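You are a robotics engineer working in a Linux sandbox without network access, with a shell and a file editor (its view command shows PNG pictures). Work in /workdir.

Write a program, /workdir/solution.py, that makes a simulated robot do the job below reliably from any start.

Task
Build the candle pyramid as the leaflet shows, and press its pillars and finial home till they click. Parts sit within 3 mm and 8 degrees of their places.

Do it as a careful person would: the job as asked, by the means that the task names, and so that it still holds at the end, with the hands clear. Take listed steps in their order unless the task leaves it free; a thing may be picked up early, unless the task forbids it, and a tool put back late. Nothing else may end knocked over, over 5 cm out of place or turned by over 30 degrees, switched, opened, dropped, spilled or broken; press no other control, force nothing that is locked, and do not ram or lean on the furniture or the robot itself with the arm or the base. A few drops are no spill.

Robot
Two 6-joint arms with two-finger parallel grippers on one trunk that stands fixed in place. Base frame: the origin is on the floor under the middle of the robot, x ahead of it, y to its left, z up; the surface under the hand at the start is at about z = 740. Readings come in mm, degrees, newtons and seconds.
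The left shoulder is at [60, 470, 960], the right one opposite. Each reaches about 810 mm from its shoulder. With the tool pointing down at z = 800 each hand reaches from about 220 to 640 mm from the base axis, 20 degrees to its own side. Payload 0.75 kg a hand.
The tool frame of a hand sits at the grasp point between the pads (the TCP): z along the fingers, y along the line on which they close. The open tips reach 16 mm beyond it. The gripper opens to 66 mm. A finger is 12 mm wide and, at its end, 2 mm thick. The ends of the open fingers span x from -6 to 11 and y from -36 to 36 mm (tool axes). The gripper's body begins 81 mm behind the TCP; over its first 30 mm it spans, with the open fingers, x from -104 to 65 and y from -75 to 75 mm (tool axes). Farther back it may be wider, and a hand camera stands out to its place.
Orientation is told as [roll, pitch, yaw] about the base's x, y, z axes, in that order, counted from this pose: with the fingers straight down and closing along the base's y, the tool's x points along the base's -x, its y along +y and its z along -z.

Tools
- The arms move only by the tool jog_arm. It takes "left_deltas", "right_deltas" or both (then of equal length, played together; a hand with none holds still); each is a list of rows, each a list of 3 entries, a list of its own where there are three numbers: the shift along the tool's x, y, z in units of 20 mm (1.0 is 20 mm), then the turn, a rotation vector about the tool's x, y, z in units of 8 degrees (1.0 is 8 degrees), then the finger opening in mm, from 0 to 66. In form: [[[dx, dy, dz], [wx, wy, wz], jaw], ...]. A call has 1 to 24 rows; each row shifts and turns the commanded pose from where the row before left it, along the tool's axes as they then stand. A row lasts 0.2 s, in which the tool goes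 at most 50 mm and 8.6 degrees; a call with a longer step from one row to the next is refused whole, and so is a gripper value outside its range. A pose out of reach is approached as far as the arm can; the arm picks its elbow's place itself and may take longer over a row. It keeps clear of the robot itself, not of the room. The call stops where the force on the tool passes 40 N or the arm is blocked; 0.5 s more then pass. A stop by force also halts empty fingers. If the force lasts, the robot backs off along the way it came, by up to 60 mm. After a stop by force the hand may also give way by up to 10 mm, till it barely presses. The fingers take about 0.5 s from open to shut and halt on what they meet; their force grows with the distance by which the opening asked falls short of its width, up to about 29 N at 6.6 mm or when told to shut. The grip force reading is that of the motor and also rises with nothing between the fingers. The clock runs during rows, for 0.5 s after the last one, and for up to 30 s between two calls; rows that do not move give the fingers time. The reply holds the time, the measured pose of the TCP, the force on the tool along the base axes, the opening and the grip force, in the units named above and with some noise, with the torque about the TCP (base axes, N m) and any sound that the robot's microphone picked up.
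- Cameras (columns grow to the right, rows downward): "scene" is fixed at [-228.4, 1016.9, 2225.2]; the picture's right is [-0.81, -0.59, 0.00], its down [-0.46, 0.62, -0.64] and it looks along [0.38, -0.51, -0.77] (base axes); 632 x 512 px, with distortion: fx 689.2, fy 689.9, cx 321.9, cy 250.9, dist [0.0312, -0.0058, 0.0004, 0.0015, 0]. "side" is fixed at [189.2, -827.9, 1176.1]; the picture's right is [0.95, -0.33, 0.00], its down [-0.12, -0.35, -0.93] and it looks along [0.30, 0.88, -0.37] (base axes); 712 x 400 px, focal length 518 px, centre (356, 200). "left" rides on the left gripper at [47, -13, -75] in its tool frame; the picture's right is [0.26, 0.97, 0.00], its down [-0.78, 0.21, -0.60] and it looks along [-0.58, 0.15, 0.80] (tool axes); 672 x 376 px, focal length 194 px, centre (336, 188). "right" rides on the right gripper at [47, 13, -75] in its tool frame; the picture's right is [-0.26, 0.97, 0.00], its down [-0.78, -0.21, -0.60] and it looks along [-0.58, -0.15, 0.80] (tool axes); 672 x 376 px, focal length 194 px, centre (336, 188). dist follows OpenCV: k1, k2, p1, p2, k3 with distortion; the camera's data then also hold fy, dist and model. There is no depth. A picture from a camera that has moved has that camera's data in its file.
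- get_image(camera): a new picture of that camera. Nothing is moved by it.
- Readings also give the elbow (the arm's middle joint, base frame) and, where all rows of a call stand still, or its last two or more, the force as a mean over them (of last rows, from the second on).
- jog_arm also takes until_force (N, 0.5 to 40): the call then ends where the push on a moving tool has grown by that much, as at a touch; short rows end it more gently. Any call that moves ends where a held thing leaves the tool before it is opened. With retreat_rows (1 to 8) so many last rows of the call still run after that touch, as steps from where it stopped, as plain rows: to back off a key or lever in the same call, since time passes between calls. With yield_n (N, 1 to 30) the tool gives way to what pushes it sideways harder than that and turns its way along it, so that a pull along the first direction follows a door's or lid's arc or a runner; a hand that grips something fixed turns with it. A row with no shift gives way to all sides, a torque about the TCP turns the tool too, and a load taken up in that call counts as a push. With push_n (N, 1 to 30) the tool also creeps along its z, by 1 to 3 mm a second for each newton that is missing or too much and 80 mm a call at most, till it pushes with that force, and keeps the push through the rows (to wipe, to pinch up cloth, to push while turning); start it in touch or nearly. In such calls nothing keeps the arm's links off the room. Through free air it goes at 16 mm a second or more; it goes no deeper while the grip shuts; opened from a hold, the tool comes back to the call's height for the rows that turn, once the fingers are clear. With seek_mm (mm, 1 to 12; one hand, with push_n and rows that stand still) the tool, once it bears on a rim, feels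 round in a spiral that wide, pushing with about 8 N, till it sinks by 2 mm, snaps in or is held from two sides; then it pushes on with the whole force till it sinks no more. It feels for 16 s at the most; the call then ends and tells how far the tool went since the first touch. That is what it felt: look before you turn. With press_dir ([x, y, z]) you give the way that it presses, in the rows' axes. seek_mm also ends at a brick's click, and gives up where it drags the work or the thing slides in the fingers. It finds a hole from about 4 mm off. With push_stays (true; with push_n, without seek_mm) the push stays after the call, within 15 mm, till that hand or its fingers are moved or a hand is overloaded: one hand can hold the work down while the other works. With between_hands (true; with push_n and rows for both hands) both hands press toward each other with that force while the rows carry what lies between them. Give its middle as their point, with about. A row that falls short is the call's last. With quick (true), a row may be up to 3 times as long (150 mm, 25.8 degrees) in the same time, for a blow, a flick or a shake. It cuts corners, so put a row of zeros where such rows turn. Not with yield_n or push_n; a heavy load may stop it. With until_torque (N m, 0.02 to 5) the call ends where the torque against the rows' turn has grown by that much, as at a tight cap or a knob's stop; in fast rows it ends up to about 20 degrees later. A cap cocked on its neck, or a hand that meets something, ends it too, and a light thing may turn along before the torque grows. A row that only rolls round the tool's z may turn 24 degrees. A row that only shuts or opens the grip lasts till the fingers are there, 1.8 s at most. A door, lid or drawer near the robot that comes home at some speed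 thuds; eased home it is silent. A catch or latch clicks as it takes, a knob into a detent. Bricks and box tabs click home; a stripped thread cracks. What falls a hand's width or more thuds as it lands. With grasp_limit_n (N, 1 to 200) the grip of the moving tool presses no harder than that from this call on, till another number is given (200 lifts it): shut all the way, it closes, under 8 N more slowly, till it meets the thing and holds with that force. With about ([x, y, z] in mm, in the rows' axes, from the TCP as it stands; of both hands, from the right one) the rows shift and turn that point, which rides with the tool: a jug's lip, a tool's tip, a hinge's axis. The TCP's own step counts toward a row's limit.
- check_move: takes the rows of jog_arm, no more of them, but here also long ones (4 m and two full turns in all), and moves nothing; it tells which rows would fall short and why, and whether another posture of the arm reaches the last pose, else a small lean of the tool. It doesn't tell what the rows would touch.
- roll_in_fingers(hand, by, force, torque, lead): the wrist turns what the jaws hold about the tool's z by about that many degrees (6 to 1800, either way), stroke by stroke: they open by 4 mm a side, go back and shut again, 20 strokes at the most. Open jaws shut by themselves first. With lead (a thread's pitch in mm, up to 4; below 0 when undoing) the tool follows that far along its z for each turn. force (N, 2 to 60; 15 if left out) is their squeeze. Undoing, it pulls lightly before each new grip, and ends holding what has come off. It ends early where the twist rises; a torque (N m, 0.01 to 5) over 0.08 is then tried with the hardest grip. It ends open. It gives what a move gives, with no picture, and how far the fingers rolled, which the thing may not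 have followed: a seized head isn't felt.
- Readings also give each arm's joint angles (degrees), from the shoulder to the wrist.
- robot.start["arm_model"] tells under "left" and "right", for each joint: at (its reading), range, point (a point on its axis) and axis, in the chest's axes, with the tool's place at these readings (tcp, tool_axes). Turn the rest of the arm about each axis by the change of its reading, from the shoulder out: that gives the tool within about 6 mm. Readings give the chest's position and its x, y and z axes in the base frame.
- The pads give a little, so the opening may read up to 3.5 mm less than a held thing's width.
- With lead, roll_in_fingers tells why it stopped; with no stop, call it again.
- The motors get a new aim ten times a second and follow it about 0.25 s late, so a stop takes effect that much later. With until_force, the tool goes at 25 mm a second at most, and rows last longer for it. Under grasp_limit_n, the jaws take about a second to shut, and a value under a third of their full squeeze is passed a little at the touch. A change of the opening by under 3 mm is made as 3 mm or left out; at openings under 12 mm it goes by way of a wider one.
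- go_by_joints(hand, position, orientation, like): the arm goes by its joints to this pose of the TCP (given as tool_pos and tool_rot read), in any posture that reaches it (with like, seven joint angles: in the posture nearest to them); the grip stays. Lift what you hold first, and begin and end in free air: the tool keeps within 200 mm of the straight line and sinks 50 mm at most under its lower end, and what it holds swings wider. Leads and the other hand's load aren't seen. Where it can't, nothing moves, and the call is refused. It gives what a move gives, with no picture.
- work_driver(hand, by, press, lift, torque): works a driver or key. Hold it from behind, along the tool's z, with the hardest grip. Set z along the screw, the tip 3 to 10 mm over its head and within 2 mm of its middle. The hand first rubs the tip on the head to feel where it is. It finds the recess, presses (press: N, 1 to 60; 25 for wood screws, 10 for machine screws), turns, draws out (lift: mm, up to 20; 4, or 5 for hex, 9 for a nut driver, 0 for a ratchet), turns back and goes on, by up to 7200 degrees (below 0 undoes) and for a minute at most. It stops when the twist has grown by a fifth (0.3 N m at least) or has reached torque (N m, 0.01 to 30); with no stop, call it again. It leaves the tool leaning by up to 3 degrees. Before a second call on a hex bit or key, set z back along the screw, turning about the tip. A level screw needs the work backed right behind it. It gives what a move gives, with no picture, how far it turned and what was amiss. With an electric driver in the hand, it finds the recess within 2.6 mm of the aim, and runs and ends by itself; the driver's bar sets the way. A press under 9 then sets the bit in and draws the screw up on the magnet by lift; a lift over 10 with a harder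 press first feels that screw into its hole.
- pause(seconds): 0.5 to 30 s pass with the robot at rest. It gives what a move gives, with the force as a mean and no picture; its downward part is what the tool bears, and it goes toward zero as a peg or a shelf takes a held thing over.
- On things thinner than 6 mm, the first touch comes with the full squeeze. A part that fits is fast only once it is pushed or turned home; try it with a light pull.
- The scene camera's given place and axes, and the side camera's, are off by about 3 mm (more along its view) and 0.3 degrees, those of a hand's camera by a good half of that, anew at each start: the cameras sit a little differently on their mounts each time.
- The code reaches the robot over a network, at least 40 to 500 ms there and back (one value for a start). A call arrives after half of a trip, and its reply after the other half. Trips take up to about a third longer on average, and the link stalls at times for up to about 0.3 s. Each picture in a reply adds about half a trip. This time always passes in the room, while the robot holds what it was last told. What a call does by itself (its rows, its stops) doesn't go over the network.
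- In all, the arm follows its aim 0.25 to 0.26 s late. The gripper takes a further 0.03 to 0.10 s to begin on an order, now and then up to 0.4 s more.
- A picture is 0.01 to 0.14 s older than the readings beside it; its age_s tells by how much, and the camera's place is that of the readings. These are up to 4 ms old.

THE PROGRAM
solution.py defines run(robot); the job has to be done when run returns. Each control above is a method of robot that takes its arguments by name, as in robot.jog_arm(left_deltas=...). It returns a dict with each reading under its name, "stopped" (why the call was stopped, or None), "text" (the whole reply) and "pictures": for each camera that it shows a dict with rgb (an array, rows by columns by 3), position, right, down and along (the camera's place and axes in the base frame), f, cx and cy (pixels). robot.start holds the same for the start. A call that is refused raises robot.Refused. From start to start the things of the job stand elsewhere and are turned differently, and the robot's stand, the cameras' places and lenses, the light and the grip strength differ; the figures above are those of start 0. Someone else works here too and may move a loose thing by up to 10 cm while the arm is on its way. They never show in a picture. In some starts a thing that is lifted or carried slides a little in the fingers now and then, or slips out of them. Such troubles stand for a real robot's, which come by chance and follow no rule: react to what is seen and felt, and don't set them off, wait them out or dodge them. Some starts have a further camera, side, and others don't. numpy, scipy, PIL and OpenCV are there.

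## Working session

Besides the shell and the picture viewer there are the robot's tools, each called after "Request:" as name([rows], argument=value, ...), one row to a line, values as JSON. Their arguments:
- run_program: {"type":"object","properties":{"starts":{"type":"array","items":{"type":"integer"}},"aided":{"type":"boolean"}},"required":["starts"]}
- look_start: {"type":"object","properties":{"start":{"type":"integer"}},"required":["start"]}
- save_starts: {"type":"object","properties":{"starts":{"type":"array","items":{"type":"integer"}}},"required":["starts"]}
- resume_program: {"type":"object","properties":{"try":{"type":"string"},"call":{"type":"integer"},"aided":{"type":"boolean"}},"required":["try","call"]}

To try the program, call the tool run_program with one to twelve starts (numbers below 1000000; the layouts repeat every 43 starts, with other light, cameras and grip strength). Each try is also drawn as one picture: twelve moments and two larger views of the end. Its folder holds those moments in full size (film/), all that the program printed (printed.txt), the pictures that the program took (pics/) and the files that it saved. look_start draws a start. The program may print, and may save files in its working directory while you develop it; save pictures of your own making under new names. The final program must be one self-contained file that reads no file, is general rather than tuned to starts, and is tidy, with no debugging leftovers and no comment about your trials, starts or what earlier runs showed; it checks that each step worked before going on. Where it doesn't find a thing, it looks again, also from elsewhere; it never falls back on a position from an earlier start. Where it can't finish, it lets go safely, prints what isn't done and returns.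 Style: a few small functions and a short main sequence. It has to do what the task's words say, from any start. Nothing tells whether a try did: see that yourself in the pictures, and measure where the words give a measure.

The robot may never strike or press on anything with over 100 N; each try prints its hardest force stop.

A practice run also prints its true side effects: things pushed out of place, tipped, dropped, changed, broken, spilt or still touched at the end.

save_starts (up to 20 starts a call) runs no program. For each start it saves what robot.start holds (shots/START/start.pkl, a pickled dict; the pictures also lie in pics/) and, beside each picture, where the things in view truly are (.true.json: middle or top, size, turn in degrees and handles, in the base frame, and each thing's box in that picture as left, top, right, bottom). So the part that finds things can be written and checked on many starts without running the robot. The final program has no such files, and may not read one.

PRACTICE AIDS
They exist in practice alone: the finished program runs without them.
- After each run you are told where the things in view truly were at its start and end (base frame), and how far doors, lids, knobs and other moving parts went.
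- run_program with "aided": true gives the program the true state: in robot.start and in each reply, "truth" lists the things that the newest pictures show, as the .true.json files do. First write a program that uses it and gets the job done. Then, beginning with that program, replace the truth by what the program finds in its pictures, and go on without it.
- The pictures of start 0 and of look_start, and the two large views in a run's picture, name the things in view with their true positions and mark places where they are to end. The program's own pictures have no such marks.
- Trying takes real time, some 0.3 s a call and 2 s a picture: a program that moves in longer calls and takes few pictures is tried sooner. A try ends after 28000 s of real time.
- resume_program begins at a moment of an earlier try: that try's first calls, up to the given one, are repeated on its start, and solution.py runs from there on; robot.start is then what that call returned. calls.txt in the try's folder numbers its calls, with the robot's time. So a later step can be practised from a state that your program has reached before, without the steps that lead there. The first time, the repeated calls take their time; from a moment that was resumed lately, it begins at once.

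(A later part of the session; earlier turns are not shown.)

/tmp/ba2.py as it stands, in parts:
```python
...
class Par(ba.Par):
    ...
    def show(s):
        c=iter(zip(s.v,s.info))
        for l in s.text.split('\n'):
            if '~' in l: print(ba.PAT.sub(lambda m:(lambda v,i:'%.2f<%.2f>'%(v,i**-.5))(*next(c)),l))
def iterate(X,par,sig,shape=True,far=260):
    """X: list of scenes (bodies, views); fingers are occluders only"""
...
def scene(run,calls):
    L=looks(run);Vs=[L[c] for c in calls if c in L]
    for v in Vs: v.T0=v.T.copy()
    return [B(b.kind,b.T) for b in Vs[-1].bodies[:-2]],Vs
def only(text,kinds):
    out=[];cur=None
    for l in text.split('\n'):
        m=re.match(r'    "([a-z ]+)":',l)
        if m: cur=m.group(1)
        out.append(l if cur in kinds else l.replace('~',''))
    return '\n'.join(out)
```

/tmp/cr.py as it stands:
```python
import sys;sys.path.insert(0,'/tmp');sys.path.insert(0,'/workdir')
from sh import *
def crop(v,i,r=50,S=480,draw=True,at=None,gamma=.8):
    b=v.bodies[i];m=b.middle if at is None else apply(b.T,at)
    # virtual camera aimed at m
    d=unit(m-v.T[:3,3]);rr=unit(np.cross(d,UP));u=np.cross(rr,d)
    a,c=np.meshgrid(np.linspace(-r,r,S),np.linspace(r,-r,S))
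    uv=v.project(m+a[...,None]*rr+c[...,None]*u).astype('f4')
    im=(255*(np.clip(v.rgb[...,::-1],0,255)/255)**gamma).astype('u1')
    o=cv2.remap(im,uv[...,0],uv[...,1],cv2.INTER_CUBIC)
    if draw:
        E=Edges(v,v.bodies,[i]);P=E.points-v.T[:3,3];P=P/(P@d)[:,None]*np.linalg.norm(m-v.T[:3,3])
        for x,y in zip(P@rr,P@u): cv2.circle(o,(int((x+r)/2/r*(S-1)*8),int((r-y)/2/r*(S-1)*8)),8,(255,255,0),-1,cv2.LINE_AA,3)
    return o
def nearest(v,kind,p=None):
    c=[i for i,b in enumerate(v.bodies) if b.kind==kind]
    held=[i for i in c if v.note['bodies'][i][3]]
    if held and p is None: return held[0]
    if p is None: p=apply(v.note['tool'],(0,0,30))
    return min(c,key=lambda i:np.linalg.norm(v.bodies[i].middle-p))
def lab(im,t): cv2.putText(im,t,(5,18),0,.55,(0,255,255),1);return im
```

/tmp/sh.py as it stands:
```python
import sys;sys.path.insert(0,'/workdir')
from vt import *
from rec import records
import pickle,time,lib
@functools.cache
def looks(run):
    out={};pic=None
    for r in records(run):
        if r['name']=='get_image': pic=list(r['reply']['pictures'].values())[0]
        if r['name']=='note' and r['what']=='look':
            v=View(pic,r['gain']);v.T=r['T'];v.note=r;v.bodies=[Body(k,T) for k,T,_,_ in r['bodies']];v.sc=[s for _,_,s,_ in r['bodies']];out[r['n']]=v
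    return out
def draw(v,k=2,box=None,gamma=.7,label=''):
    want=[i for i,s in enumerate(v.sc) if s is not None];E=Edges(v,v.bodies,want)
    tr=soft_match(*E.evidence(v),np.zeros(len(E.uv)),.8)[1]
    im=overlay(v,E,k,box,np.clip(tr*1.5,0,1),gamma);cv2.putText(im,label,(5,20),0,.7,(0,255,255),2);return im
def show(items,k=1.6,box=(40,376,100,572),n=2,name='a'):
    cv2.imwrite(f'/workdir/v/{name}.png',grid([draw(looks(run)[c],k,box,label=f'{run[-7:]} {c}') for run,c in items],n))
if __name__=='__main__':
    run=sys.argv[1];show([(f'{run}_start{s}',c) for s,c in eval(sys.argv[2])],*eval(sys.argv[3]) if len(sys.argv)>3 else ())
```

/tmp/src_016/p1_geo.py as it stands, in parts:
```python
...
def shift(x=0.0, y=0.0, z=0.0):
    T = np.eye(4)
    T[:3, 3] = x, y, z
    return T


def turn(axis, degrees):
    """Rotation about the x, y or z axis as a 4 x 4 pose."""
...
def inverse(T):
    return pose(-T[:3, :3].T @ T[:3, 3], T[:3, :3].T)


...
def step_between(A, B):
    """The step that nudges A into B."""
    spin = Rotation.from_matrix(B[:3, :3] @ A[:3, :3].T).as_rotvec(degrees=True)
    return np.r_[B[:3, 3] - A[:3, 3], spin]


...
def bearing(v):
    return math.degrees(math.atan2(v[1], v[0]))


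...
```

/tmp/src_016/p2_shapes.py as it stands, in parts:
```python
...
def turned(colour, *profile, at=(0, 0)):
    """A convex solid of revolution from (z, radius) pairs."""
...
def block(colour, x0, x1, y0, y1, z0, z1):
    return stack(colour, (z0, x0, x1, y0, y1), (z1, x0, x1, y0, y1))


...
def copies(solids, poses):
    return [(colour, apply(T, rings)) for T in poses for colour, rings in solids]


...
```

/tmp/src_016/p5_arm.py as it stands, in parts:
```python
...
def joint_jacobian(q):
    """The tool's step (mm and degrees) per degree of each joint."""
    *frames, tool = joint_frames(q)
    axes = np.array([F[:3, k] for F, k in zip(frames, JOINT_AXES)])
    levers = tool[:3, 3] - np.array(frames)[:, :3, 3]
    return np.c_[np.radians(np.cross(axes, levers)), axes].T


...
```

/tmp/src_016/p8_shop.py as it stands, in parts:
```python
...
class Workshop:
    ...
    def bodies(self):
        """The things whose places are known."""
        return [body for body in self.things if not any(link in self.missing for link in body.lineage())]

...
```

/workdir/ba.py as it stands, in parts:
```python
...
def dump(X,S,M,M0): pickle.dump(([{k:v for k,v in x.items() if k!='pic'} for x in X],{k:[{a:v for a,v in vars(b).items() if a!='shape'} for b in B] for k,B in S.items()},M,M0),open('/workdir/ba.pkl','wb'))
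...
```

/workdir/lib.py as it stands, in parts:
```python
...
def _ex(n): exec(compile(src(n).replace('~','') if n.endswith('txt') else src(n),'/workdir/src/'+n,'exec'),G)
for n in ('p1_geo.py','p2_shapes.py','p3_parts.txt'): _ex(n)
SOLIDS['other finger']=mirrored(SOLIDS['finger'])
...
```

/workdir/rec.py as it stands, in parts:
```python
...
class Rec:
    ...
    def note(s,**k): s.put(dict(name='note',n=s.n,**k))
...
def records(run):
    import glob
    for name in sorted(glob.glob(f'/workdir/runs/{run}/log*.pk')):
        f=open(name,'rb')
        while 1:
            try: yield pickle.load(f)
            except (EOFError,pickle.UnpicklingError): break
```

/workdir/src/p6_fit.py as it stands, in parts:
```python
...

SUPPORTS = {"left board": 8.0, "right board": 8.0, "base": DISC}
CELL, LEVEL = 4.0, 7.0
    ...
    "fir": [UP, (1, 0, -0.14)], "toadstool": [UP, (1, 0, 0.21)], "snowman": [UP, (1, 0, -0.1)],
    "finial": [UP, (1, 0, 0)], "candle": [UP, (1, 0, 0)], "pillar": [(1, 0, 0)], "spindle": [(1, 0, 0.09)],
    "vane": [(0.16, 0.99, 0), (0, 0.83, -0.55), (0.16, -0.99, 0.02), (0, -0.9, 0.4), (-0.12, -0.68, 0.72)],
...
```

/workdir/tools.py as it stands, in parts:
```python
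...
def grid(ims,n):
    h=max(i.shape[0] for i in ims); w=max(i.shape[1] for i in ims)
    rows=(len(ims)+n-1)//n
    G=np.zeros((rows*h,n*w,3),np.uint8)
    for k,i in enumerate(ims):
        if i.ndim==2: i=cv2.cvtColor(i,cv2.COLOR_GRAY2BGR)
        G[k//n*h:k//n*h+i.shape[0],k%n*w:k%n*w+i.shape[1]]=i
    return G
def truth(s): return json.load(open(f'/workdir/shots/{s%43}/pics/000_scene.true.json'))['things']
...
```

```bash
cd /tmp; cat > /tmp/a3.py <<'E'
from ba2 import *
t=only(src('p3_parts.txt'),['hub','finial'])
t=t.replace('SLOTS = [turn("z", 60 * k) @ shift(17.6)','SLOTS = [turn("z", 60 * k) @ shift(17.4)')
a=t.index('    "hub"');b=t.index('    "vane"')
t=t[:a]+'''    "hub": rod(WOOD, 0, 18.9~, 27.1~) + rod(WOOD, 19, 28~, 2.8~) + copies(block(HOLE, -5~, 5~, -2.6~, 2.6~, 19, 19.1~), SLOTS),
'''+t[b:]
a=t.index('    "finial"');b=t.index('    "right board"')
t=t[:a]+'''    "finial": rod(HOLE, -0.05, 0, 3.4~) + rod(RED, 0, 8.3~, 7.4~) + turned(RED, (8, 5.5~), (28, 5.5~)) + turned(RED, (26~, 5.1), (29.5~, 8~), (35.5~, 7.9~), (45.5~, 0.7)),
'''+t[b:]
par=Par(t);X=[]
def fix(sc):
    for b in sc[0]:
        if b.kind=='vane': b.T=b.T@shift(0,0,-.9);b.T0=b.T.copy()
    return sc
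def noheld(sc):
    Bs,Vs=sc;h=[i for i,x in enumerate(Vs[-1].note['bodies'][:-2]) if x[3]]
    return sc
for s,G_ in ((5,[range(26,43),range(150,165)]),(12,[range(26,43),range(94,102),range(190,205)]),(15,[range(26,43),range(158,175)]),(35,[range(80,87),range(119,125)]),(39,[range(26,43),range(146,162)]),(40,[range(26,43),range(142,158)]),(24,[range(164,180)]),(272,[range(286,290)])):
    for c in G_:
        L=looks(f'016_start{s}');c=[k for k in c if k in L and not any(x[3] for x in L[k].note['bodies'])]
        if c: X.append(fix(scene(f'016_start{s}',c)));print(s,c)
    looks.cache_clear()
for sg,sh in ((1.5,0),(1.2,0),(1,1),(.9,1),(.8,1),(.7,1),(.7,1),(.6,1),(.6,1)): iterate(X,par,sg,sh)
par.show()
for Bs,Vs in X:
    h=[b for b in Bs if b.kind=='hub'][0]
    for b in Bs:
        R=inverse(h.T)@b.T
        if b.kind=='vane' and np.linalg.norm(R[:3,3]-(0,0,19))<24:
            k=round(bearing(R[:3,0])/60);print(step_between(np.eye(4),inverse(turn('z',60*k))@R))
pickle.dump((par.v,[([(b.kind,b.T) for b in Bs],[(v.rgb,v.T) for v in Vs]) for Bs,Vs in X[:2]]),open('/tmp/a3.pk','wb'))
ims=[]
for Bs,Vs in X[1:2]+X[4:5]:
    for v in Vs[:4]:
        v.bodies=Bs+v.bodies[-2:];i=nearest(v,'finial');ims+=[crop(v,i,30,300,False),crop(v,i,30,300)]
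cv2.imwrite('/workdir/v/a.png',grid(ims,4))
E
time python3 a3.py
```

```text
5 [27, 29, 31, 33, 35, 37, 39, 41]
5 [150, 153, 155, 157, 160, 162]
12 [27, 29, 31, 33, 35, 37, 39, 41]
12 [95, 98, 100]
12 [191, 194, 196, 198, 201, 203]
15 [27, 29, 31, 33, 35, 37, 39, 41]
15 [161, 164, 166, 168, 170, 172]
35 [81, 85]
35 [120, 123]
39 [27, 29, 31, 33, 35, 37, 39, 41]
39 [149, 151, 153, 155, 157, 159]
40 [27, 29, 31, 33, 35, 37, 39, 41]
40 [145, 147, 149, 151, 153, 155]
24 [166, 169, 171, 173, 176, 178]
272 [287]
sig 1.5 inl 0.685 rms 0.622 dpar 0.00
sig 1.2 inl 0.680 rms 0.465 dpar 0.00
sig 1 inl 0.670 rms 0.436 dpar 1.00
sig 0.9 inl 0.592 rms 0.414 dpar 1.00
sig 0.8 inl 0.659 rms 0.423 dpar 0.48
sig 0.7 inl 0.661 rms 0.315 dpar 0.16
sig 0.7 inl 0.574 rms 0.353 dpar 0.19
sig 0.6 inl 0.643 rms 0.332 dpar 0.18
sig 0.6 inl 0.651 rms 0.291 dpar 0.07
    "hub": rod(WOOD, 0, 18.07<0.04>, 27.08<0.02>) + rod(WOOD, 19, 28.11<0.13>, 2.89<0.04>) + copies(block(HOLE, -5.14<0.02>, 4.93<0.03>, -2.50<0.06>, 2.52<0.06>, 19, 18.98<0.03>), SLOTS),
    "finial": rod(HOLE, -0.05, 0, 3.08<0.08>) + rod(RED, 0, 7.88<0.09>, 7.31<0.03>) + turned(RED, (8, 5.32<0.07>), (28, 5.41<0.10>)) + turned(RED, (23.72<0.41>, 5.1), (26.74<0.21>, 7.76<0.07>), (35.09<0.18>, 7.83<0.07>), (45.53<0.14>, 0.7)),
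[16.25  0.23 18.44  1.05  1.72 -0.07]
[16.69  0.24 19.36 -1.04  2.27  0.76]
[16.95  0.06 19.3   0.52  2.26 -0.47]
[16.16  0.28 18.03  2.03  2.2  -0.18]
[16.5  -0.24 19.88 -0.63  2.34 -0.41]
[16.92 -1.2  16.24 -1.18  2.45  0.18]
real	1m5.824s
user	2m0.843s
sys	0m1.360s
```

View /workdir/v/a.png

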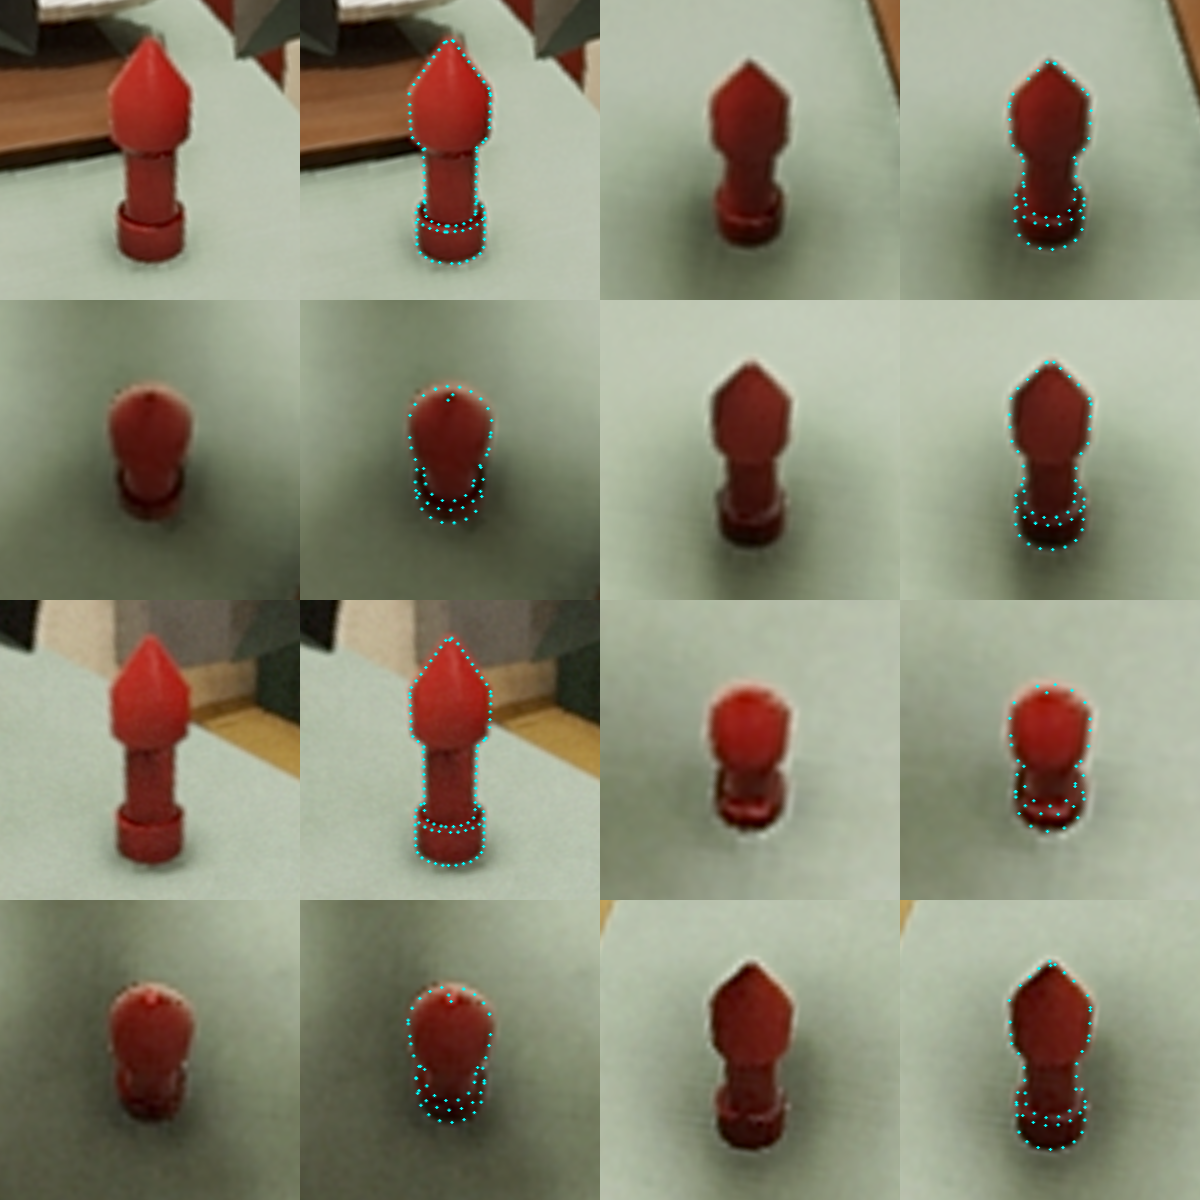

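```bash
cd /tmp; python3 - <<'E'
from cr import *
print([x for x in truth(0) if x['name']=='rotor hub'])
ims=[]
for s,cs in ((12,(41,52,95,221)),(35,(41,52,81,120))):
  L=looks(f'016_start{s}')
  for c in cs:
    c=min(L,key=lambda k:abs(k-c));v=L[c];i=nearest(v,'hub');ims+=[lab(crop(v,i,36,375,False),f'{s} {c}'),crop(v,i,36,375)]
cv2.imwrite('/workdir/v/a.png',grid(ims,4))
E
```

```text
[{'name': 'rotor hub', 'centre': [385.0, 286.0, 762.0], 'size': [54.0, 54.0, 28.0], 'yaw': -110.0, 'tilt': 0, 'foot_top_z': [748.0, 776.0], 'box': [286, 319, 308, 341]}]
```

View /workdir/v/a.png

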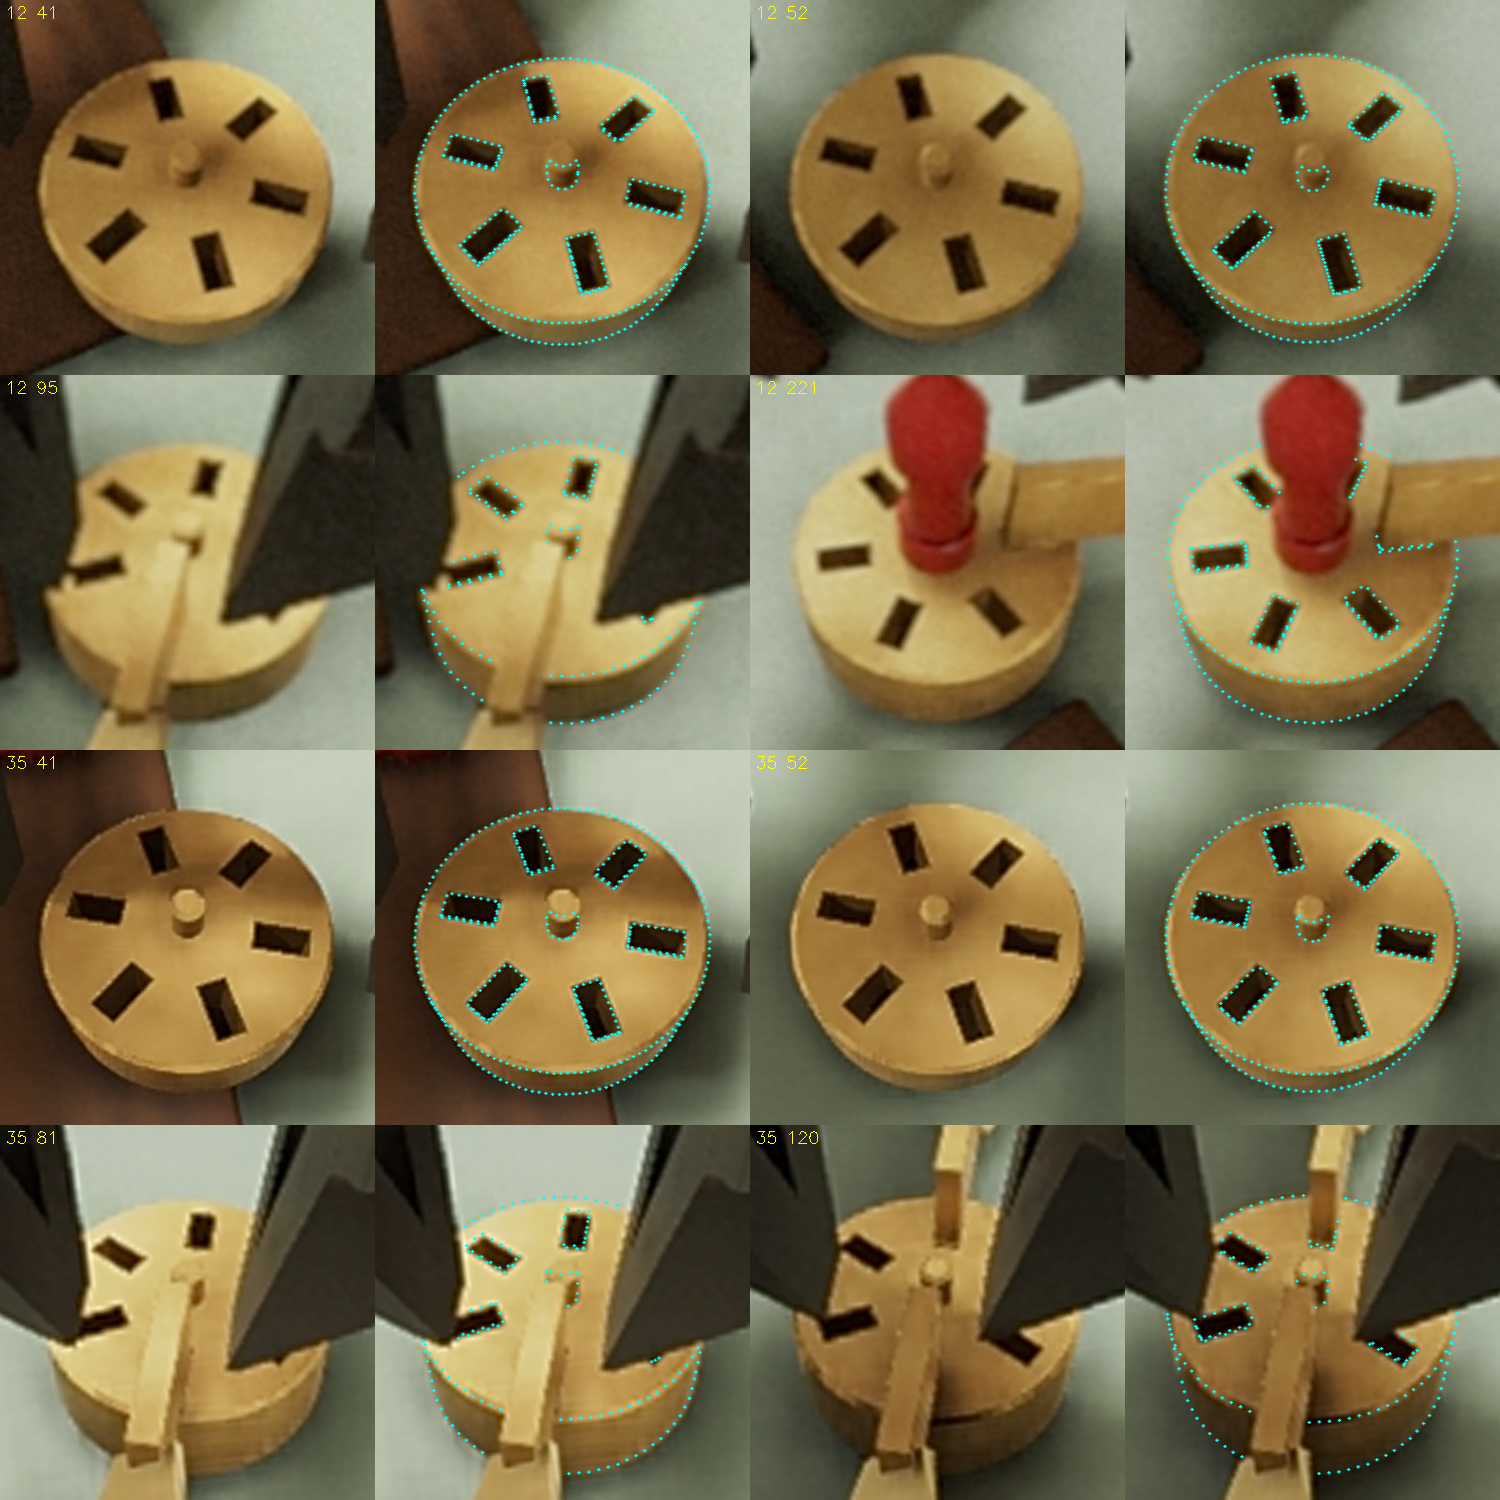

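```bash
cd /tmp; python3 - <<'E'
from cr import *
for s,a,b in ((12,96,174),(40,53,127),(15,53,143),(39,53,129),(5,53,132)):
  L=looks(f'016_start{s}');o=[]
  for c in L:
    if a<=c<=b:
      v=L[c];i=nearest(v,'vane');bb=v.bodies[i];o.append('%d%s(%.0f %.0f|%.2f)'%(c,'H'*v.note['bodies'][i][3],np.degrees(np.arctan2(-bb.T[2,1],bb.T[2,2])),np.degrees(np.arcsin(bb.T[2,0])),(v.sc[i] or (0,0))[1]))
  print(s,' '.join(o))
ims=[]
for s,cs in ((15,(79,82,84,86)),(5,(61,65,68,70))):
  L=looks(f'016_start{s}')
  for c in cs:
    c=min(L,key=lambda k:abs(k-c));v=L[c];i=nearest(v,'vane');ims+=[lab(crop(v,i,70,375,True),f'{s} {c}')]
cv2.imwrite('/workdir/v/a.png',grid(ims,4))
E
```

```text
12 98(78 10|0.50) 100(79 10|0.54) 104H(77 7|0.51) 106H(43 -7|0.48) 111(43 -7|0.11) 113(87 8|0.52) 115(88 9|0.57) 119H(87 6|0.54) 121H(45 -4|0.52) 126(44 -7|0.11) 128(78 8|0.38) 130(89 9|0.52) 135H(90 9|0.50) 137H(43 -7|0.46) 142(43 -7|0.13) 144(87 9|0.52) 146(88 9|0.57) 150H(87 6|0.54) 152H(45 -4|0.54) 157(43 -7|0.11) 160(79 7|0.40) 162(88 7|0.60) 167H(89 8|0.52) 169H(42 -7|0.50) 174(42 -8|0.08)
40 54(90 7|0.63) 56(90 7|0.58) 60H(90 7|0.50) 62H(43 -7|0.47) 67(43 -7|0.09) 69(79 10|0.42) 71(80 10|0.45) 75H(88 8|0.32) 77H(44 -7|0.48) 82(43 -7|0.08) 84(81 10|0.44) 86(82 10|0.44) 90H(88 5|0.37) 92H(44 -8|0.47) 97(43 -7|0.08) 99(81 10|0.47) 101(82 10|0.43) 105H(89 8|0.34) 107H(44 -7|0.50) 112(43 -7|0.08) 114(81 10|0.44) 116(82 10|0.44) 120H(90 9|0.34) 122H(44 -8|0.46) 127(43 -7|0.07)
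15 54(89 10|0.45) 56(89 10|0.47) 60H(89 9|0.54) 62H(44 -6|0.66) 67(43 -7|0.03) 69(84 10|0.39) 71(91 10|0.54) 77H(92 10|0.55) 79H(42 -7|0.59) 84(44 -8|0.17) 86(44 -8|0.18) 88(88 9|0.54) 90(89 9|0.53) 96H(90 9|0.54) 98H(43 -7|0.61) 103(44 -8|0.10) 105(44 -8|0.16) 107(88 9|0.53) 109(89 9|0.53) 115H(90 9|0.54) 117H(43 -7|0.62) 122(43 -7|0.11) 124(43 -7|0.17) 126(45 -5|0.28) 128(88 8|0.58) 130(89 9|0.57) 134H(89 8|0.54) 136H(45 -7|0.63) 141(43 -7|0.09) 143(43 -7|0.11)
39 54(74 8|0.51) 56(74 8|0.52) 60H(75 7|0.49) 62H(44 -7|0.40) 67(43 -7|0.17) 69(0 -2|0.68) 71(89 8|0.65) 73(89 8|0.63) 77H(89 7|0.48) 79H(43 -7|0.50) 84(43 -7|0.10) 86(76 10|0.44) 88(77 10|0.46) 92H(86 9|0.32) 94H(44 -8|0.49) 99(43 -7|0.10) 101(79 10|0.47) 103(80 10|0.48) 107H(88 8|0.36) 109H(44 -8|0.49) 114(43 -7|0.09) 116(79 10|0.45) 118(79 10|0.45) 122H(86 9|0.32) 124H(44 -7|0.48) 129(43 -7|0.08)
5 53(73 8|0.41) 55(73 8|0.55) 57(73 8|0.57) 61H(73 7|0.59) 63H(44 -7|0.41) 68(43 -7|0.15) 70(0 -2|0.41) 72(88 8|0.65) 74(89 8|0.62) 78H(89 7|0.46) 80H(44 -6|0.53) 85(43 -7|0.10) 87(78 10|0.43) 89(79 10|0.46) 93H(86 7|0.30) 95H(44 -8|0.48) 100(43 -7|0.10) 102(81 10|0.47) 104(82 9|0.45) 108H(88 8|0.34) 110H(45 -6|0.38) 115(43 -7|0.09) 117(83 10|0.50) 119(84 9|0.49) 123H(89 8|0.43) 125H(44 -8|0.47) 130(43 -7|0.09) 132(-0 -2|0.71)
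```

View /workdir/v/a.png

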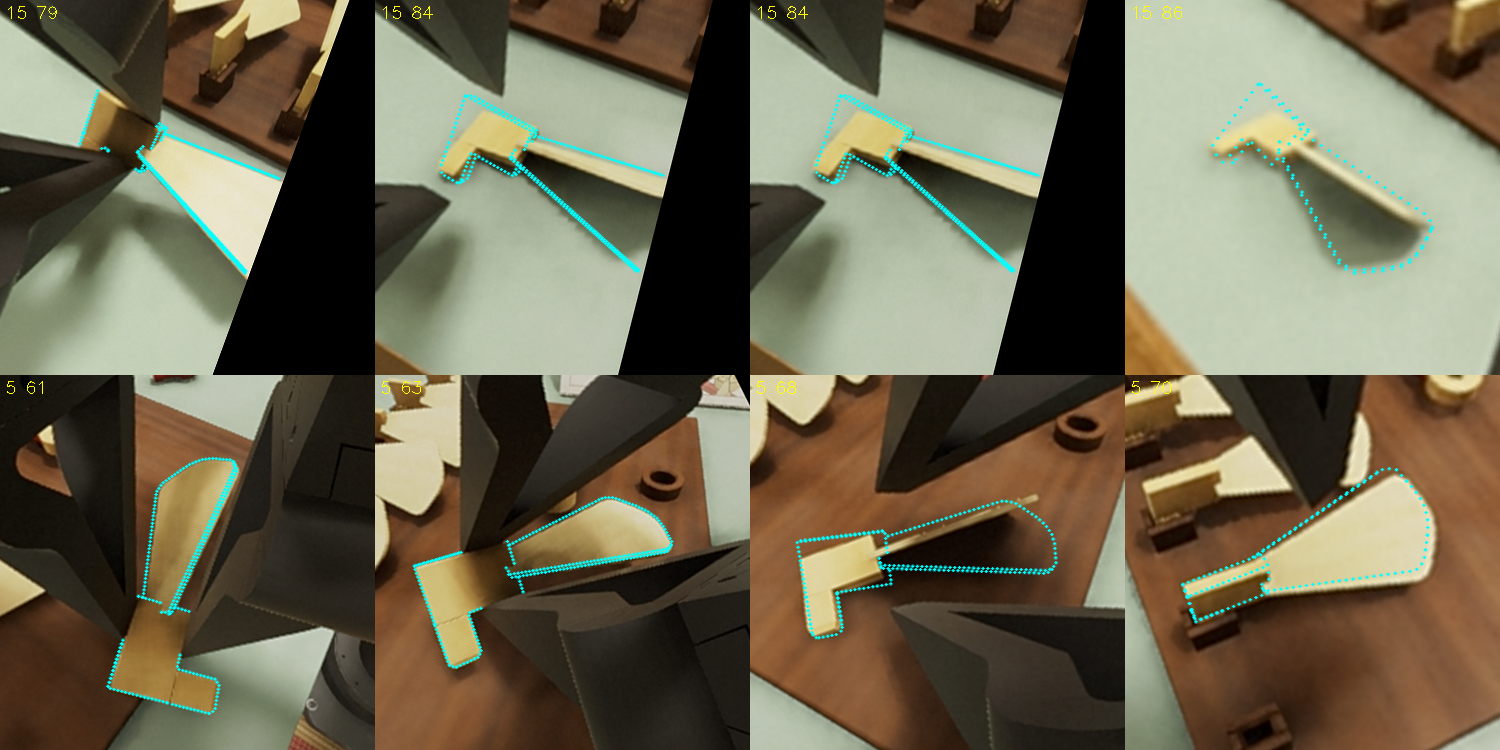

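```bash
cd /tmp; W=170 /tmp/lg 016 295 25 60; W=170 /tmp/lg 016 259 25 60; python3 - <<'E'
from cr import *
for s in (295,259):
  for r in records(f'016_start{s}'):
    if r['name']=='jog_arm' and 28<r['n']<50:
        side='left' if 'left_deltas' in r['args'] else 'right';R=r['reply']
        print(s,r['n'],side,len(r['args'][side+'_deltas']),np.array(R[side+'_tool_pos']),np.array(R[side+'_tool_rot']),np.array(R[side+'_contact_force']),np.array(R[side+'_moment']),R[side+'_width'],np.array(R[side+'_joint angles']).round())
E
```

```text
25 right board [0.57, 0.53, 0.66, 0.56, 0.51, 0.45]
25 left board [0.59, 0.54, 0.61, 0.66, 0.66, 0.6]
25 found base [583. 3. 755.] [0. 0.01 1.]
25 stand 0.78 [-0.4 -0.44 -2.03 -1.98 1.5 0.24]
25 stand 0.8 [-0.66 -0.34 -2.19 -2.37 1.63 0.36]
25 stand 0.77 [-0.16 -0.23 -2.03 -2.6 1.34 0.25]
25 stand 0.78 [-0.14 -0.3 -1.93 -2.58 1.32 0.42]
25 stand 0.77 [-0.06 0.03 -2.26 -2.2 0.74 0.15]
25 stand 0.0 [-8.92 7.64 7.25 -3.07 5.01 -8.45]
25 found turntable [356. -185. 759.] [0.29 0.22 0.93]
25 found hub [382. 201. 763.] [-0. 0. 1.]
25 twin vane 0.63 0.54 -1.46
25 found vane [661. 418. 753.] [0.23 -0.97 0.05]
25 found fir [363. -362. 768.] [0. 0. 1.]
25 found toadstool [462. -429. 763.] [-0. -0. 1.]
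25 found snowman [598. -425. 766.] [-0.01 -0.02 1.]
25 twin finial 0.58 0.49 -1.08
25 found finial [494. 149. 748.] [1. -0. -0.01]
25 STEP the base
27 near base (826, 0.51) [20.3 -19.71 -19.24 -0.82 -1.12 0.1]
29 near base (892, 0.41) [7.51 -10.08 -9.93 -0.56 -0.51 -0.01]
29 moved? base 896.0 0.41 -> 0.52 YES [-0.18 0.65 -0.01 0. -0. -0.08]
30 close [-0.55 -0.47 -0.06 -0.22 -0.34 -0.25]
31 width 21.6 21.4
33 moved? base 900.0 0.35 -> 0.51 YES [-1.12 0.09 1.32 -0.2 -1.14 -0.12]
33 held (900, 0.51) [-1.62 0.29 1.41 0.1 -2.89 0.33] 21.8 None
33 carry 0 [-62. 47. 80. 48. 41. -88.]
38 >> stopped in row 6 (left hand): the arm was blocked; the commanded pose is now the measured one stopped in row 6 (left hand): the arm was blocked; the commanded pose 
41 TROUBLE the base stopped in row 6 (left hand): the arm was blocked; the commanded pose is now the measured one
42 STEP the base
42 carry 0 [-62. 47. 80. 48. 41. -88.]
43 astray [-0.34 -0.44 0.43 0.56 0.52 -0.53]
44 doubted ('base', 901, 0.05)
44 moved? base 857.0 0.05 -> 0.14 [-5.24 0.17 3.4 3.15 -6.3 4.7]
44 moved? base 861.0 0.05 -> 0.14 [-5.16 0.1 3.38 3.24 -6.14 4.76]
44 moved? base 993.0 0.05 -> 0.06 [13.19 0.35 -10.34 -1.63 23.68 0.32]
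44 moved? base 950.0 0.05 -> 0.17 [1.51 0.91 0.74 2.12 -13.8 4.61]
44 moved? base 200.0 0.05 -> 0.09 [3.61 -0.06 -20.93 -0.69 43.5 -0.75]
44 moved? base 823.0 0.05 -> 0.08 [-14.41 0.65 7.28 -0.46 -30.79 3.99]
44 moved? base 1049.0 0.05 -> 0.09 [-5.22 -4.33 -1.6 15.1 -2.44 7.98]
44 moved? base 787.0 0.05 -> 0.1 [-2.28 8.71 -3.56 -19.29 -4.64 3.93]
44 moved? base 843.0 0.05 -> 0.16 [-2.14 2.7 0.23 3.35 -9.14 9.67]
44 moved? base 1155.0 0.05 -> 0.07 [0.93 0.47 10.92 2.8 13.46 4.57]
44 moved? base 972.0 0.05 -> 0.13 [1.87 1.31 0.18 0.88 -15.42 3.49]
44 moved? base 0.0 0.05 -> 0.0 [6.38 0.89 -8.62 -0.82 36.33 1.62]
44 moved? base 896.0 0.05 -> 0.08 [-4.59 1.02 5.54 0.11 -21.45 4.05]
44 moved? base 1082.0 0.05 -> 0.1 [-2.78 -4.72 3.27 18.34 -0.63 6.03]
44 moved? base 720.0 0.05 -> 0.07 [-7.48 8.71 7.3 -21.72 -7.1 1.32]
44 moved? base 999.0 0.05 -> 0.08 [9.51 1.26 5.12 -0.3 -3.31 1.18]
44 moved? base 910.0 0.05 -> 0.06 [1.02 2.48 15.91 -0.4 5.62 5.72]
44 moved? base 976.0 0.05 -> 0.08 [1.77 1.33 5.14 1.37 -15.16 2.96]
44 moved? base 31.0 0.05 -> 0.04 [21.8 0.03 -1.47 1.94 46.99 1.51]
44 moved? base 917.0 0.05 -> 0.04 [-2.11 -2.63 19.56 3.76 -28.02 0.41]
44 moved? base 838.0 0.05 -> 0.18 [-0.71 -3.61 11.57 16.36 -7.51 9.86]
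44 moved? base 886.0 0.05 -> 0.03 [4.07 4.28 14.78 -16.98 -1.61 -2.99]
44 held (901, 0.04) [-0. 0.01 -0.01 -0.01 -0.01 -0.] 20.1 None
49 doubted ('base', 792, 0.09)
49 moved? base 818.0 0.09 -> 0.23 [2.93 -0.69 0. 0. -0. -7.05]
49 moved? base 833.0 0.09 -> 0.55 YES [2.58 -0.6 -0.01 0.13 -0.02 -19.02]
49 left (833, 0.54) False
49 TROUBLE the base it didn't stay where it was put
51 STEP the base
53 near base (651, 0.56) [3.52 -7.4 -38.57 0.78 0.41 0.28]
55 near base (665, 0.54) [0.5 -4.31 -19.6 0.62 0.37 0.18]
58 close [1.54 -0.84 1.75 0.07 0.29 -0.22]
59 width 21.1 21.4
25 right board [0.52, 0.55, 0.64, 0.59, 0.67, 0.54]
25 left board [0.71, 0.62, 0.64, 0.7, 0.68, 0.6]
25 found base [593. -19. 755.] [0.01 0. 1.]
25 stand 0.0 [-3.35 0.42 5.49 1.41 3.94 5.28]
25 stand 0.78 [-0.01 -0. -1.5 -0.8 1.58 0.09]
25 stand 0.78 [-0.25 0.17 -1.66 -0.84 1.51 0.18]
25 stand 0.79 [-0.34 0.2 -1.45 -0.88 1.47 0.1]
25 stand 0.79 [-0.37 0.36 -2.04 -0.54 1.06 -0.02]
25 stand 0.77 [-0.42 -0.18 -1.06 -0.63 1.88 0.29]
25 found turntable [431. -240. 768.] [0.01 -0. 1.]
25 found hub [416. 132. 762.] [0. 0.01 1.]
25 twin vane 0.71 0.63 -1.29
25 found vane [345. 384. 750.] [0.06 -0.97 0.24]
25 found fir [360. -366. 768.] [-0. 0. 1.]
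25 found toadstool [528. -455. 771.] [0.01 0.01 1.]
25 found snowman [538. -392. 774.] [0.01 0.01 1.]
25 twin finial 0.74 0.63 -0.27
25 found finial [612. 176. 757.] [1. 0.02 0.04]
25 STEP the base
27 near base (793, 0.59) [14.59 13.01 -28.48 -0.08 -0.32 -0.24]
29 near base (879, 0.55) [7.43 7.83 -10.53 0.34 -0.49 -0.23]
32 close [-0.23 0.65 -0.15 -0.18 -0.32 -0.21]
33 width 21.6 21.4
35 held (838, 0.44) [-0.02 -0.04 0.42 0.13 -1.87 0.35] 21.6 None
35 carry 0 [58. 44. 83. -32. 37. 66.]
43 astray [-0.22 -1.99 -0.63 -0.2 -0.01 -0.31]
44 doubted ('base', 836, 0.05)
44 moved? base 784.0 0.05 -> 0.08 [-2.43 1.32 2.86 0.88 -8.38 8.63]
44 moved? base 777.0 0.05 -> 0.08 [-3.12 1.37 3.07 1.07 -9.07 8.54]
44 moved? base 1246.0 0.05 -> 0.07 [7.16 0.07 -1.75 -2.26 22.48 -2.91]
44 moved? base 818.0 0.05 -> 0.09 [0.22 1.07 2.06 0.76 -9.93 8.75]
44 moved? base 0.0 0.05 -> 0.0 [13.13 -0. -15.06 0. 45. -0.]
44 moved? base 772.0 0.05 -> 0.09 [-16.57 0.17 1.23 -0.46 -40.13 5.39]
44 moved? base 849.0 0.05 -> 0.13 [-3.63 -6.21 -0.96 17.81 -6.22 7.83]
44 moved? base 732.0 0.05 -> 0.12 [-2.53 8.87 -1.99 -20.69 -1.81 2.33]
44 moved? base 830.0 0.05 -> 0.07 [0.6 1.61 3.44 1.18 -7.01 7.57]
44 moved? base 1228.0 0.05 -> 0.06 [8.85 -0.1 -1.2 -1.28 24.17 -2.03]
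44 moved? base 839.0 0.05 -> 0.08 [2.1 1.67 1.94 -0.07 -8.89 7.71]
44 moved? base 458.0 0.05 -> 0.07 [13.22 -1.72 -7.33 3.23 39.67 -1.39]
44 moved? base 796.0 0.05 -> 0.06 [-9.15 -0.06 3.18 1.15 -33.87 4.98]
44 moved? base 842.0 0.05 -> 0.11 [-5.42 -5.85 1.89 18.4 -7.02 7.25]
44 moved? base 769.0 0.05 -> 0.1 [-3.6 9.13 0.86 -20.77 -1.78 1.74]
44 moved? base 842.0 0.05 -> 0.12 [9.45 1.56 1.67 0.19 -5.92 3.78]
44 moved? base 851.0 0.05 -> 0.09 [5.9 1.5 9.5 0.15 8.04 5.03]
44 moved? base 837.0 0.05 -> 0.1 [5.1 1.4 2.23 0.31 -11.98 4.19]
44 moved? base 634.0 0.05 -> 0.06 [14.35 1.06 -0.06 -0.64 42.68 0.79]
44 moved? base 912.0 0.05 -> 0.09 [5.4 0.32 0.74 1.47 -21.88 4.06]
44 moved? base 858.0 0.05 -> 0.18 [-1.31 -4.37 9.84 18.38 -11.21 11.98]
44 moved? base 744.0 0.05 -> 0.04 [-11.52 5.41 15.96 -18.21 -11.06 -8.27]
44 held (836, 0.05) [-0. -0. -0.01 0. -0.01 -0.] 20.0 None
49 doubted ('base', 680, 0.08)
49 moved? base 765.0 0.08 -> 0.3 [4.71 1.41 0. 0. 0. -14.14]
49 moved? base 790.0 0.08 -> 0.64 YES [4.01 1.05 -0. 0.02 0.02 -20.07]
49 left (790, 0.63) False
49 TROUBLE the base it didn't stay where it was put
51 STEP the base
51 STEP turntable 1
51 PLAN turntable right 0.64 [-0. -0. 35.] [0.32 -0.11 -0.94] [40. 27. 111. -30. 37. 83.]
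53 near turntable (462, 0.70) [10.82 -8.34 -42.43 -1.31 0.18 1.51]
55 near turntable (514, 0.67) [2.53 -4.05 -22.15 -0.96 0.63 0.23]
58 close [2.11 -1.7 3.88 0.49 -0.13 -0.51]
59 width 14.8 15.2
295 30 left 2 [574.8  14.1 770.4] [ -0.8 -37.9 -48.1] [-7.4  5.7  3.9] [ 0.06 -0.09  0.03] 35.0 [ 40.  62.   0.  52.  12.  29. -17.]
295 31 left 2 [574.9  13.2 770.5] [ -0.8 -37.9 -48. ] [-7.   5.5  3.1] [-0.13 -0.17  0.06] 21.6 [ 40.  62.   0.  52.  12.  29. -17.]
295 32 left 4 [568.5  18.1 770.5] [ -1.1 -35.1 -48.3] [ 15.  -12.8  -9.9] [-0.08 -0.17  0.  ] 21.8 [ 40.  61.   0.  52.  11.  32. -16.]
295 34 left 5 [499.2  20.4 771.1] [  0.  -25.1 -35.4] [ 10.9 -12.4  -9.9] [-0.04 -0.23 -0.01] 20.2 [47. 54.  0. 63. -8. 39. 17.]
295 36 left 1 [481.6  23.8 771. ] [  0.9 -24.1 -28.9] [ 11.8 -12.4  -9.6] [-0.3   0.03  0.07] 20.2 [ 50.  52.   0.  66. -14.  40.  30.]
295 38 left 6 [419.   37.4 774.7] [  5.6 -30.1 -10.5] [-3.8  4.8  1.4] [-0.19  0.11 -0.1 ] 20.2 [ 59.  47.   0.  78. -38.  45.  76.]
295 42 left 5 [421.   37.7 795.5] [  5.6 -29.7 -10.4] [-0.1  0.  -7.7] [-0.1  -0.03 -0.08] 20.1 [ 59.  45.   0.  78. -36.  47.  73.]
295 43 left 3 [411.6  17.7 803.6] [  1.7 -35.4  -8.9] [ 4.4 -6.6 -7.1] [0.09 0.08 0.08] 20.1 [ 62.  44.   0.  80. -44.  43.  83.]
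295 45 left 4 [412.4  20.4 781.2] [  2.2 -35.8  -8.9] [-2.3  3.9 -1. ] [0.09 0.16 0.08] 20.1 [ 62.  46.   0.  80. -47.  42.  86.]
295 46 left 4 [413.1  17.7 774.9] [  1.5 -36.3  -8.7] [-1.9  4.7  0.5] [0.18 0.14 0.07] 20.1 [ 62.  48.   0.  80. -48.  41.  88.]
295 47 left 2 [413.   17.6 774.2] [  1.4 -36.3  -8.5] [-0.9  0.2 -0.1] [ 0.07 -0.06  0.05] 35.0 [ 62.  48.   0.  80. -48.  41.  88.]
295 48 left 4 [395.5  17.3 809.5] [  0.5 -37.1  -8.1] [ 2.3 -4.7 -2.6] [-0.04 -0.01 -0.08] 35.0 [ 64.  42.   0.  84. -48.  43.  89.]
259 30 right 2 [571.8 -36.6 774.1] [  0.1 -29.2  44.5] [-6.8 -5.6  2.1] [0.07 0.   0.02] 35.2 [40. 61.  0. 49.  4. 41. -7.]
259 31 right 2 [574.  -34.3 776.5] [  0.  -29.9  44. ] [-1.8 -1.9  0.7] [-0.04  0.09  0.01] 35.2 [40. 62.  0. 48.  3. 41. -6.]
259 32 right 2 [572.3 -35.5 774.6] [  0.1 -29.2  44. ] [ 6.6  5.6 -2.8] [ 0.08 -0.04 -0.02] 35.2 [40. 62.  0. 48.  3. 41. -6.]
259 33 right 2 [571.5 -35.4 774.6] [  0.1 -29.1  44. ] [ 4.4  3.8 -0.5] [ 0.11 -0.15 -0.01] 21.6 [40. 62.  0. 48.  3. 41. -6.]
259 34 right 4 [564.4 -40.8 775.3] [  0.4 -25.9  44.1] [ 7.8  6.2 -6.2] [ 0.12 -0.12  0.  ] 21.6 [40. 61.  0. 48.  3. 45. -6.]
259 36 right 5 [467.4 -36.9 775. ] [ -1.8 -20.5  25.7] [11.4 13.1 -9.5] [ 0.2   0.1  -0.06] 21.2 [ 50.  50.   0.  68. -14.  44.  33.]
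259 38 right 1 [446.1 -42.4 774.2] [ -3.4 -20.9  21.6] [15.7 16.7 -9.9] [0.38 0.15 0.06] 20.8 [ 53.  48.   0.  73. -20.  44.  44.]
259 40 right 3 [400.1 -36.5 786.2] [ -2.4 -25.1  16. ] [ 3.   6.  -5.5] [-0.06  0.08 -0.07] 20.0 [ 58.  42.   0.  83. -29.  41.  63.]
259 45 right 2 [409.2 -25.  790.7] [ -0.1 -27.7  15. ] [-2.1 -2.9 -2.3] [-0.09  0.06 -0.04] 20.0 [ 58.  43.   0.  82. -31.  39.  65.]
259 46 right 4 [408.9 -25.6 781.1] [  0.1 -28.   14.8] [-0.9 -0.4 -1.9] [-0.12  0.18 -0.08] 20.0 [ 58.  44.   0.  82. -32.  37.  67.]
259 47 right 2 [409.4 -25.6 781.2] [ -0.1 -28.2  15.1] [-0.4 -0.2  0.3] [-0.03  0.03 -0.04] 35.2 [ 58.  44.   0.  82. -32.  37.  67.]
259 48 right 4 [397.  -27.  823.5] [  0.9 -29.3  15. ] [ 3.5  4.8 -2.4] [ 0.1  -0.05  0.07] 35.2 [ 60.  38.   0.  86. -32.  39.  66.]
```

```bash
cd /tmp; python3 - <<'E'
from cr import *
import glob
for run in sorted(glob.glob('/workdir/runs/01[1-6]*')):
  run=run.split('/')[-1];last=None;o=[]
  try:
   for r in records(run):
    if r['name']=='jog_arm' and 'reply' in r: last=r
    if r['name']=='note' and r['what']=='go' and r['held']=='base':
        q=r['q'];J=joint_jacobian(q);lev=np.degrees(J)[2]/1000;bend=np.degrees(lev/STIFFNESS)
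        o.append('%.1f/%.1f/%.0f(%.1f)'%(r['error'][1]/bend[1],r['error'][2]/bend[2],last['reply'][r['side']+'_tool_pos'][2],J[2]@bend))
    if r.get('n',0)>60:break
  except Exception as e: pass
  if o: print(run,*o[:3])
E
```

```text
016_start259 20.9/-4.1/775(2.5) 16.8/8.3/786(1.6) -5.7/-8.5/791(1.7)
016_start271 21.5/0.6/774(2.3) 1.7/7.4/803(1.6) -0.1/12.6/776(1.6)
016_start272 21.5/-0.6/774(2.2) 6.8/3.1/799(1.5) 0.1/13.4/775(1.4)
016_start295 20.5/-3.3/770(2.7) 5.6/-7.4/796(1.6) 3.6/-5.4/804(1.7)
```

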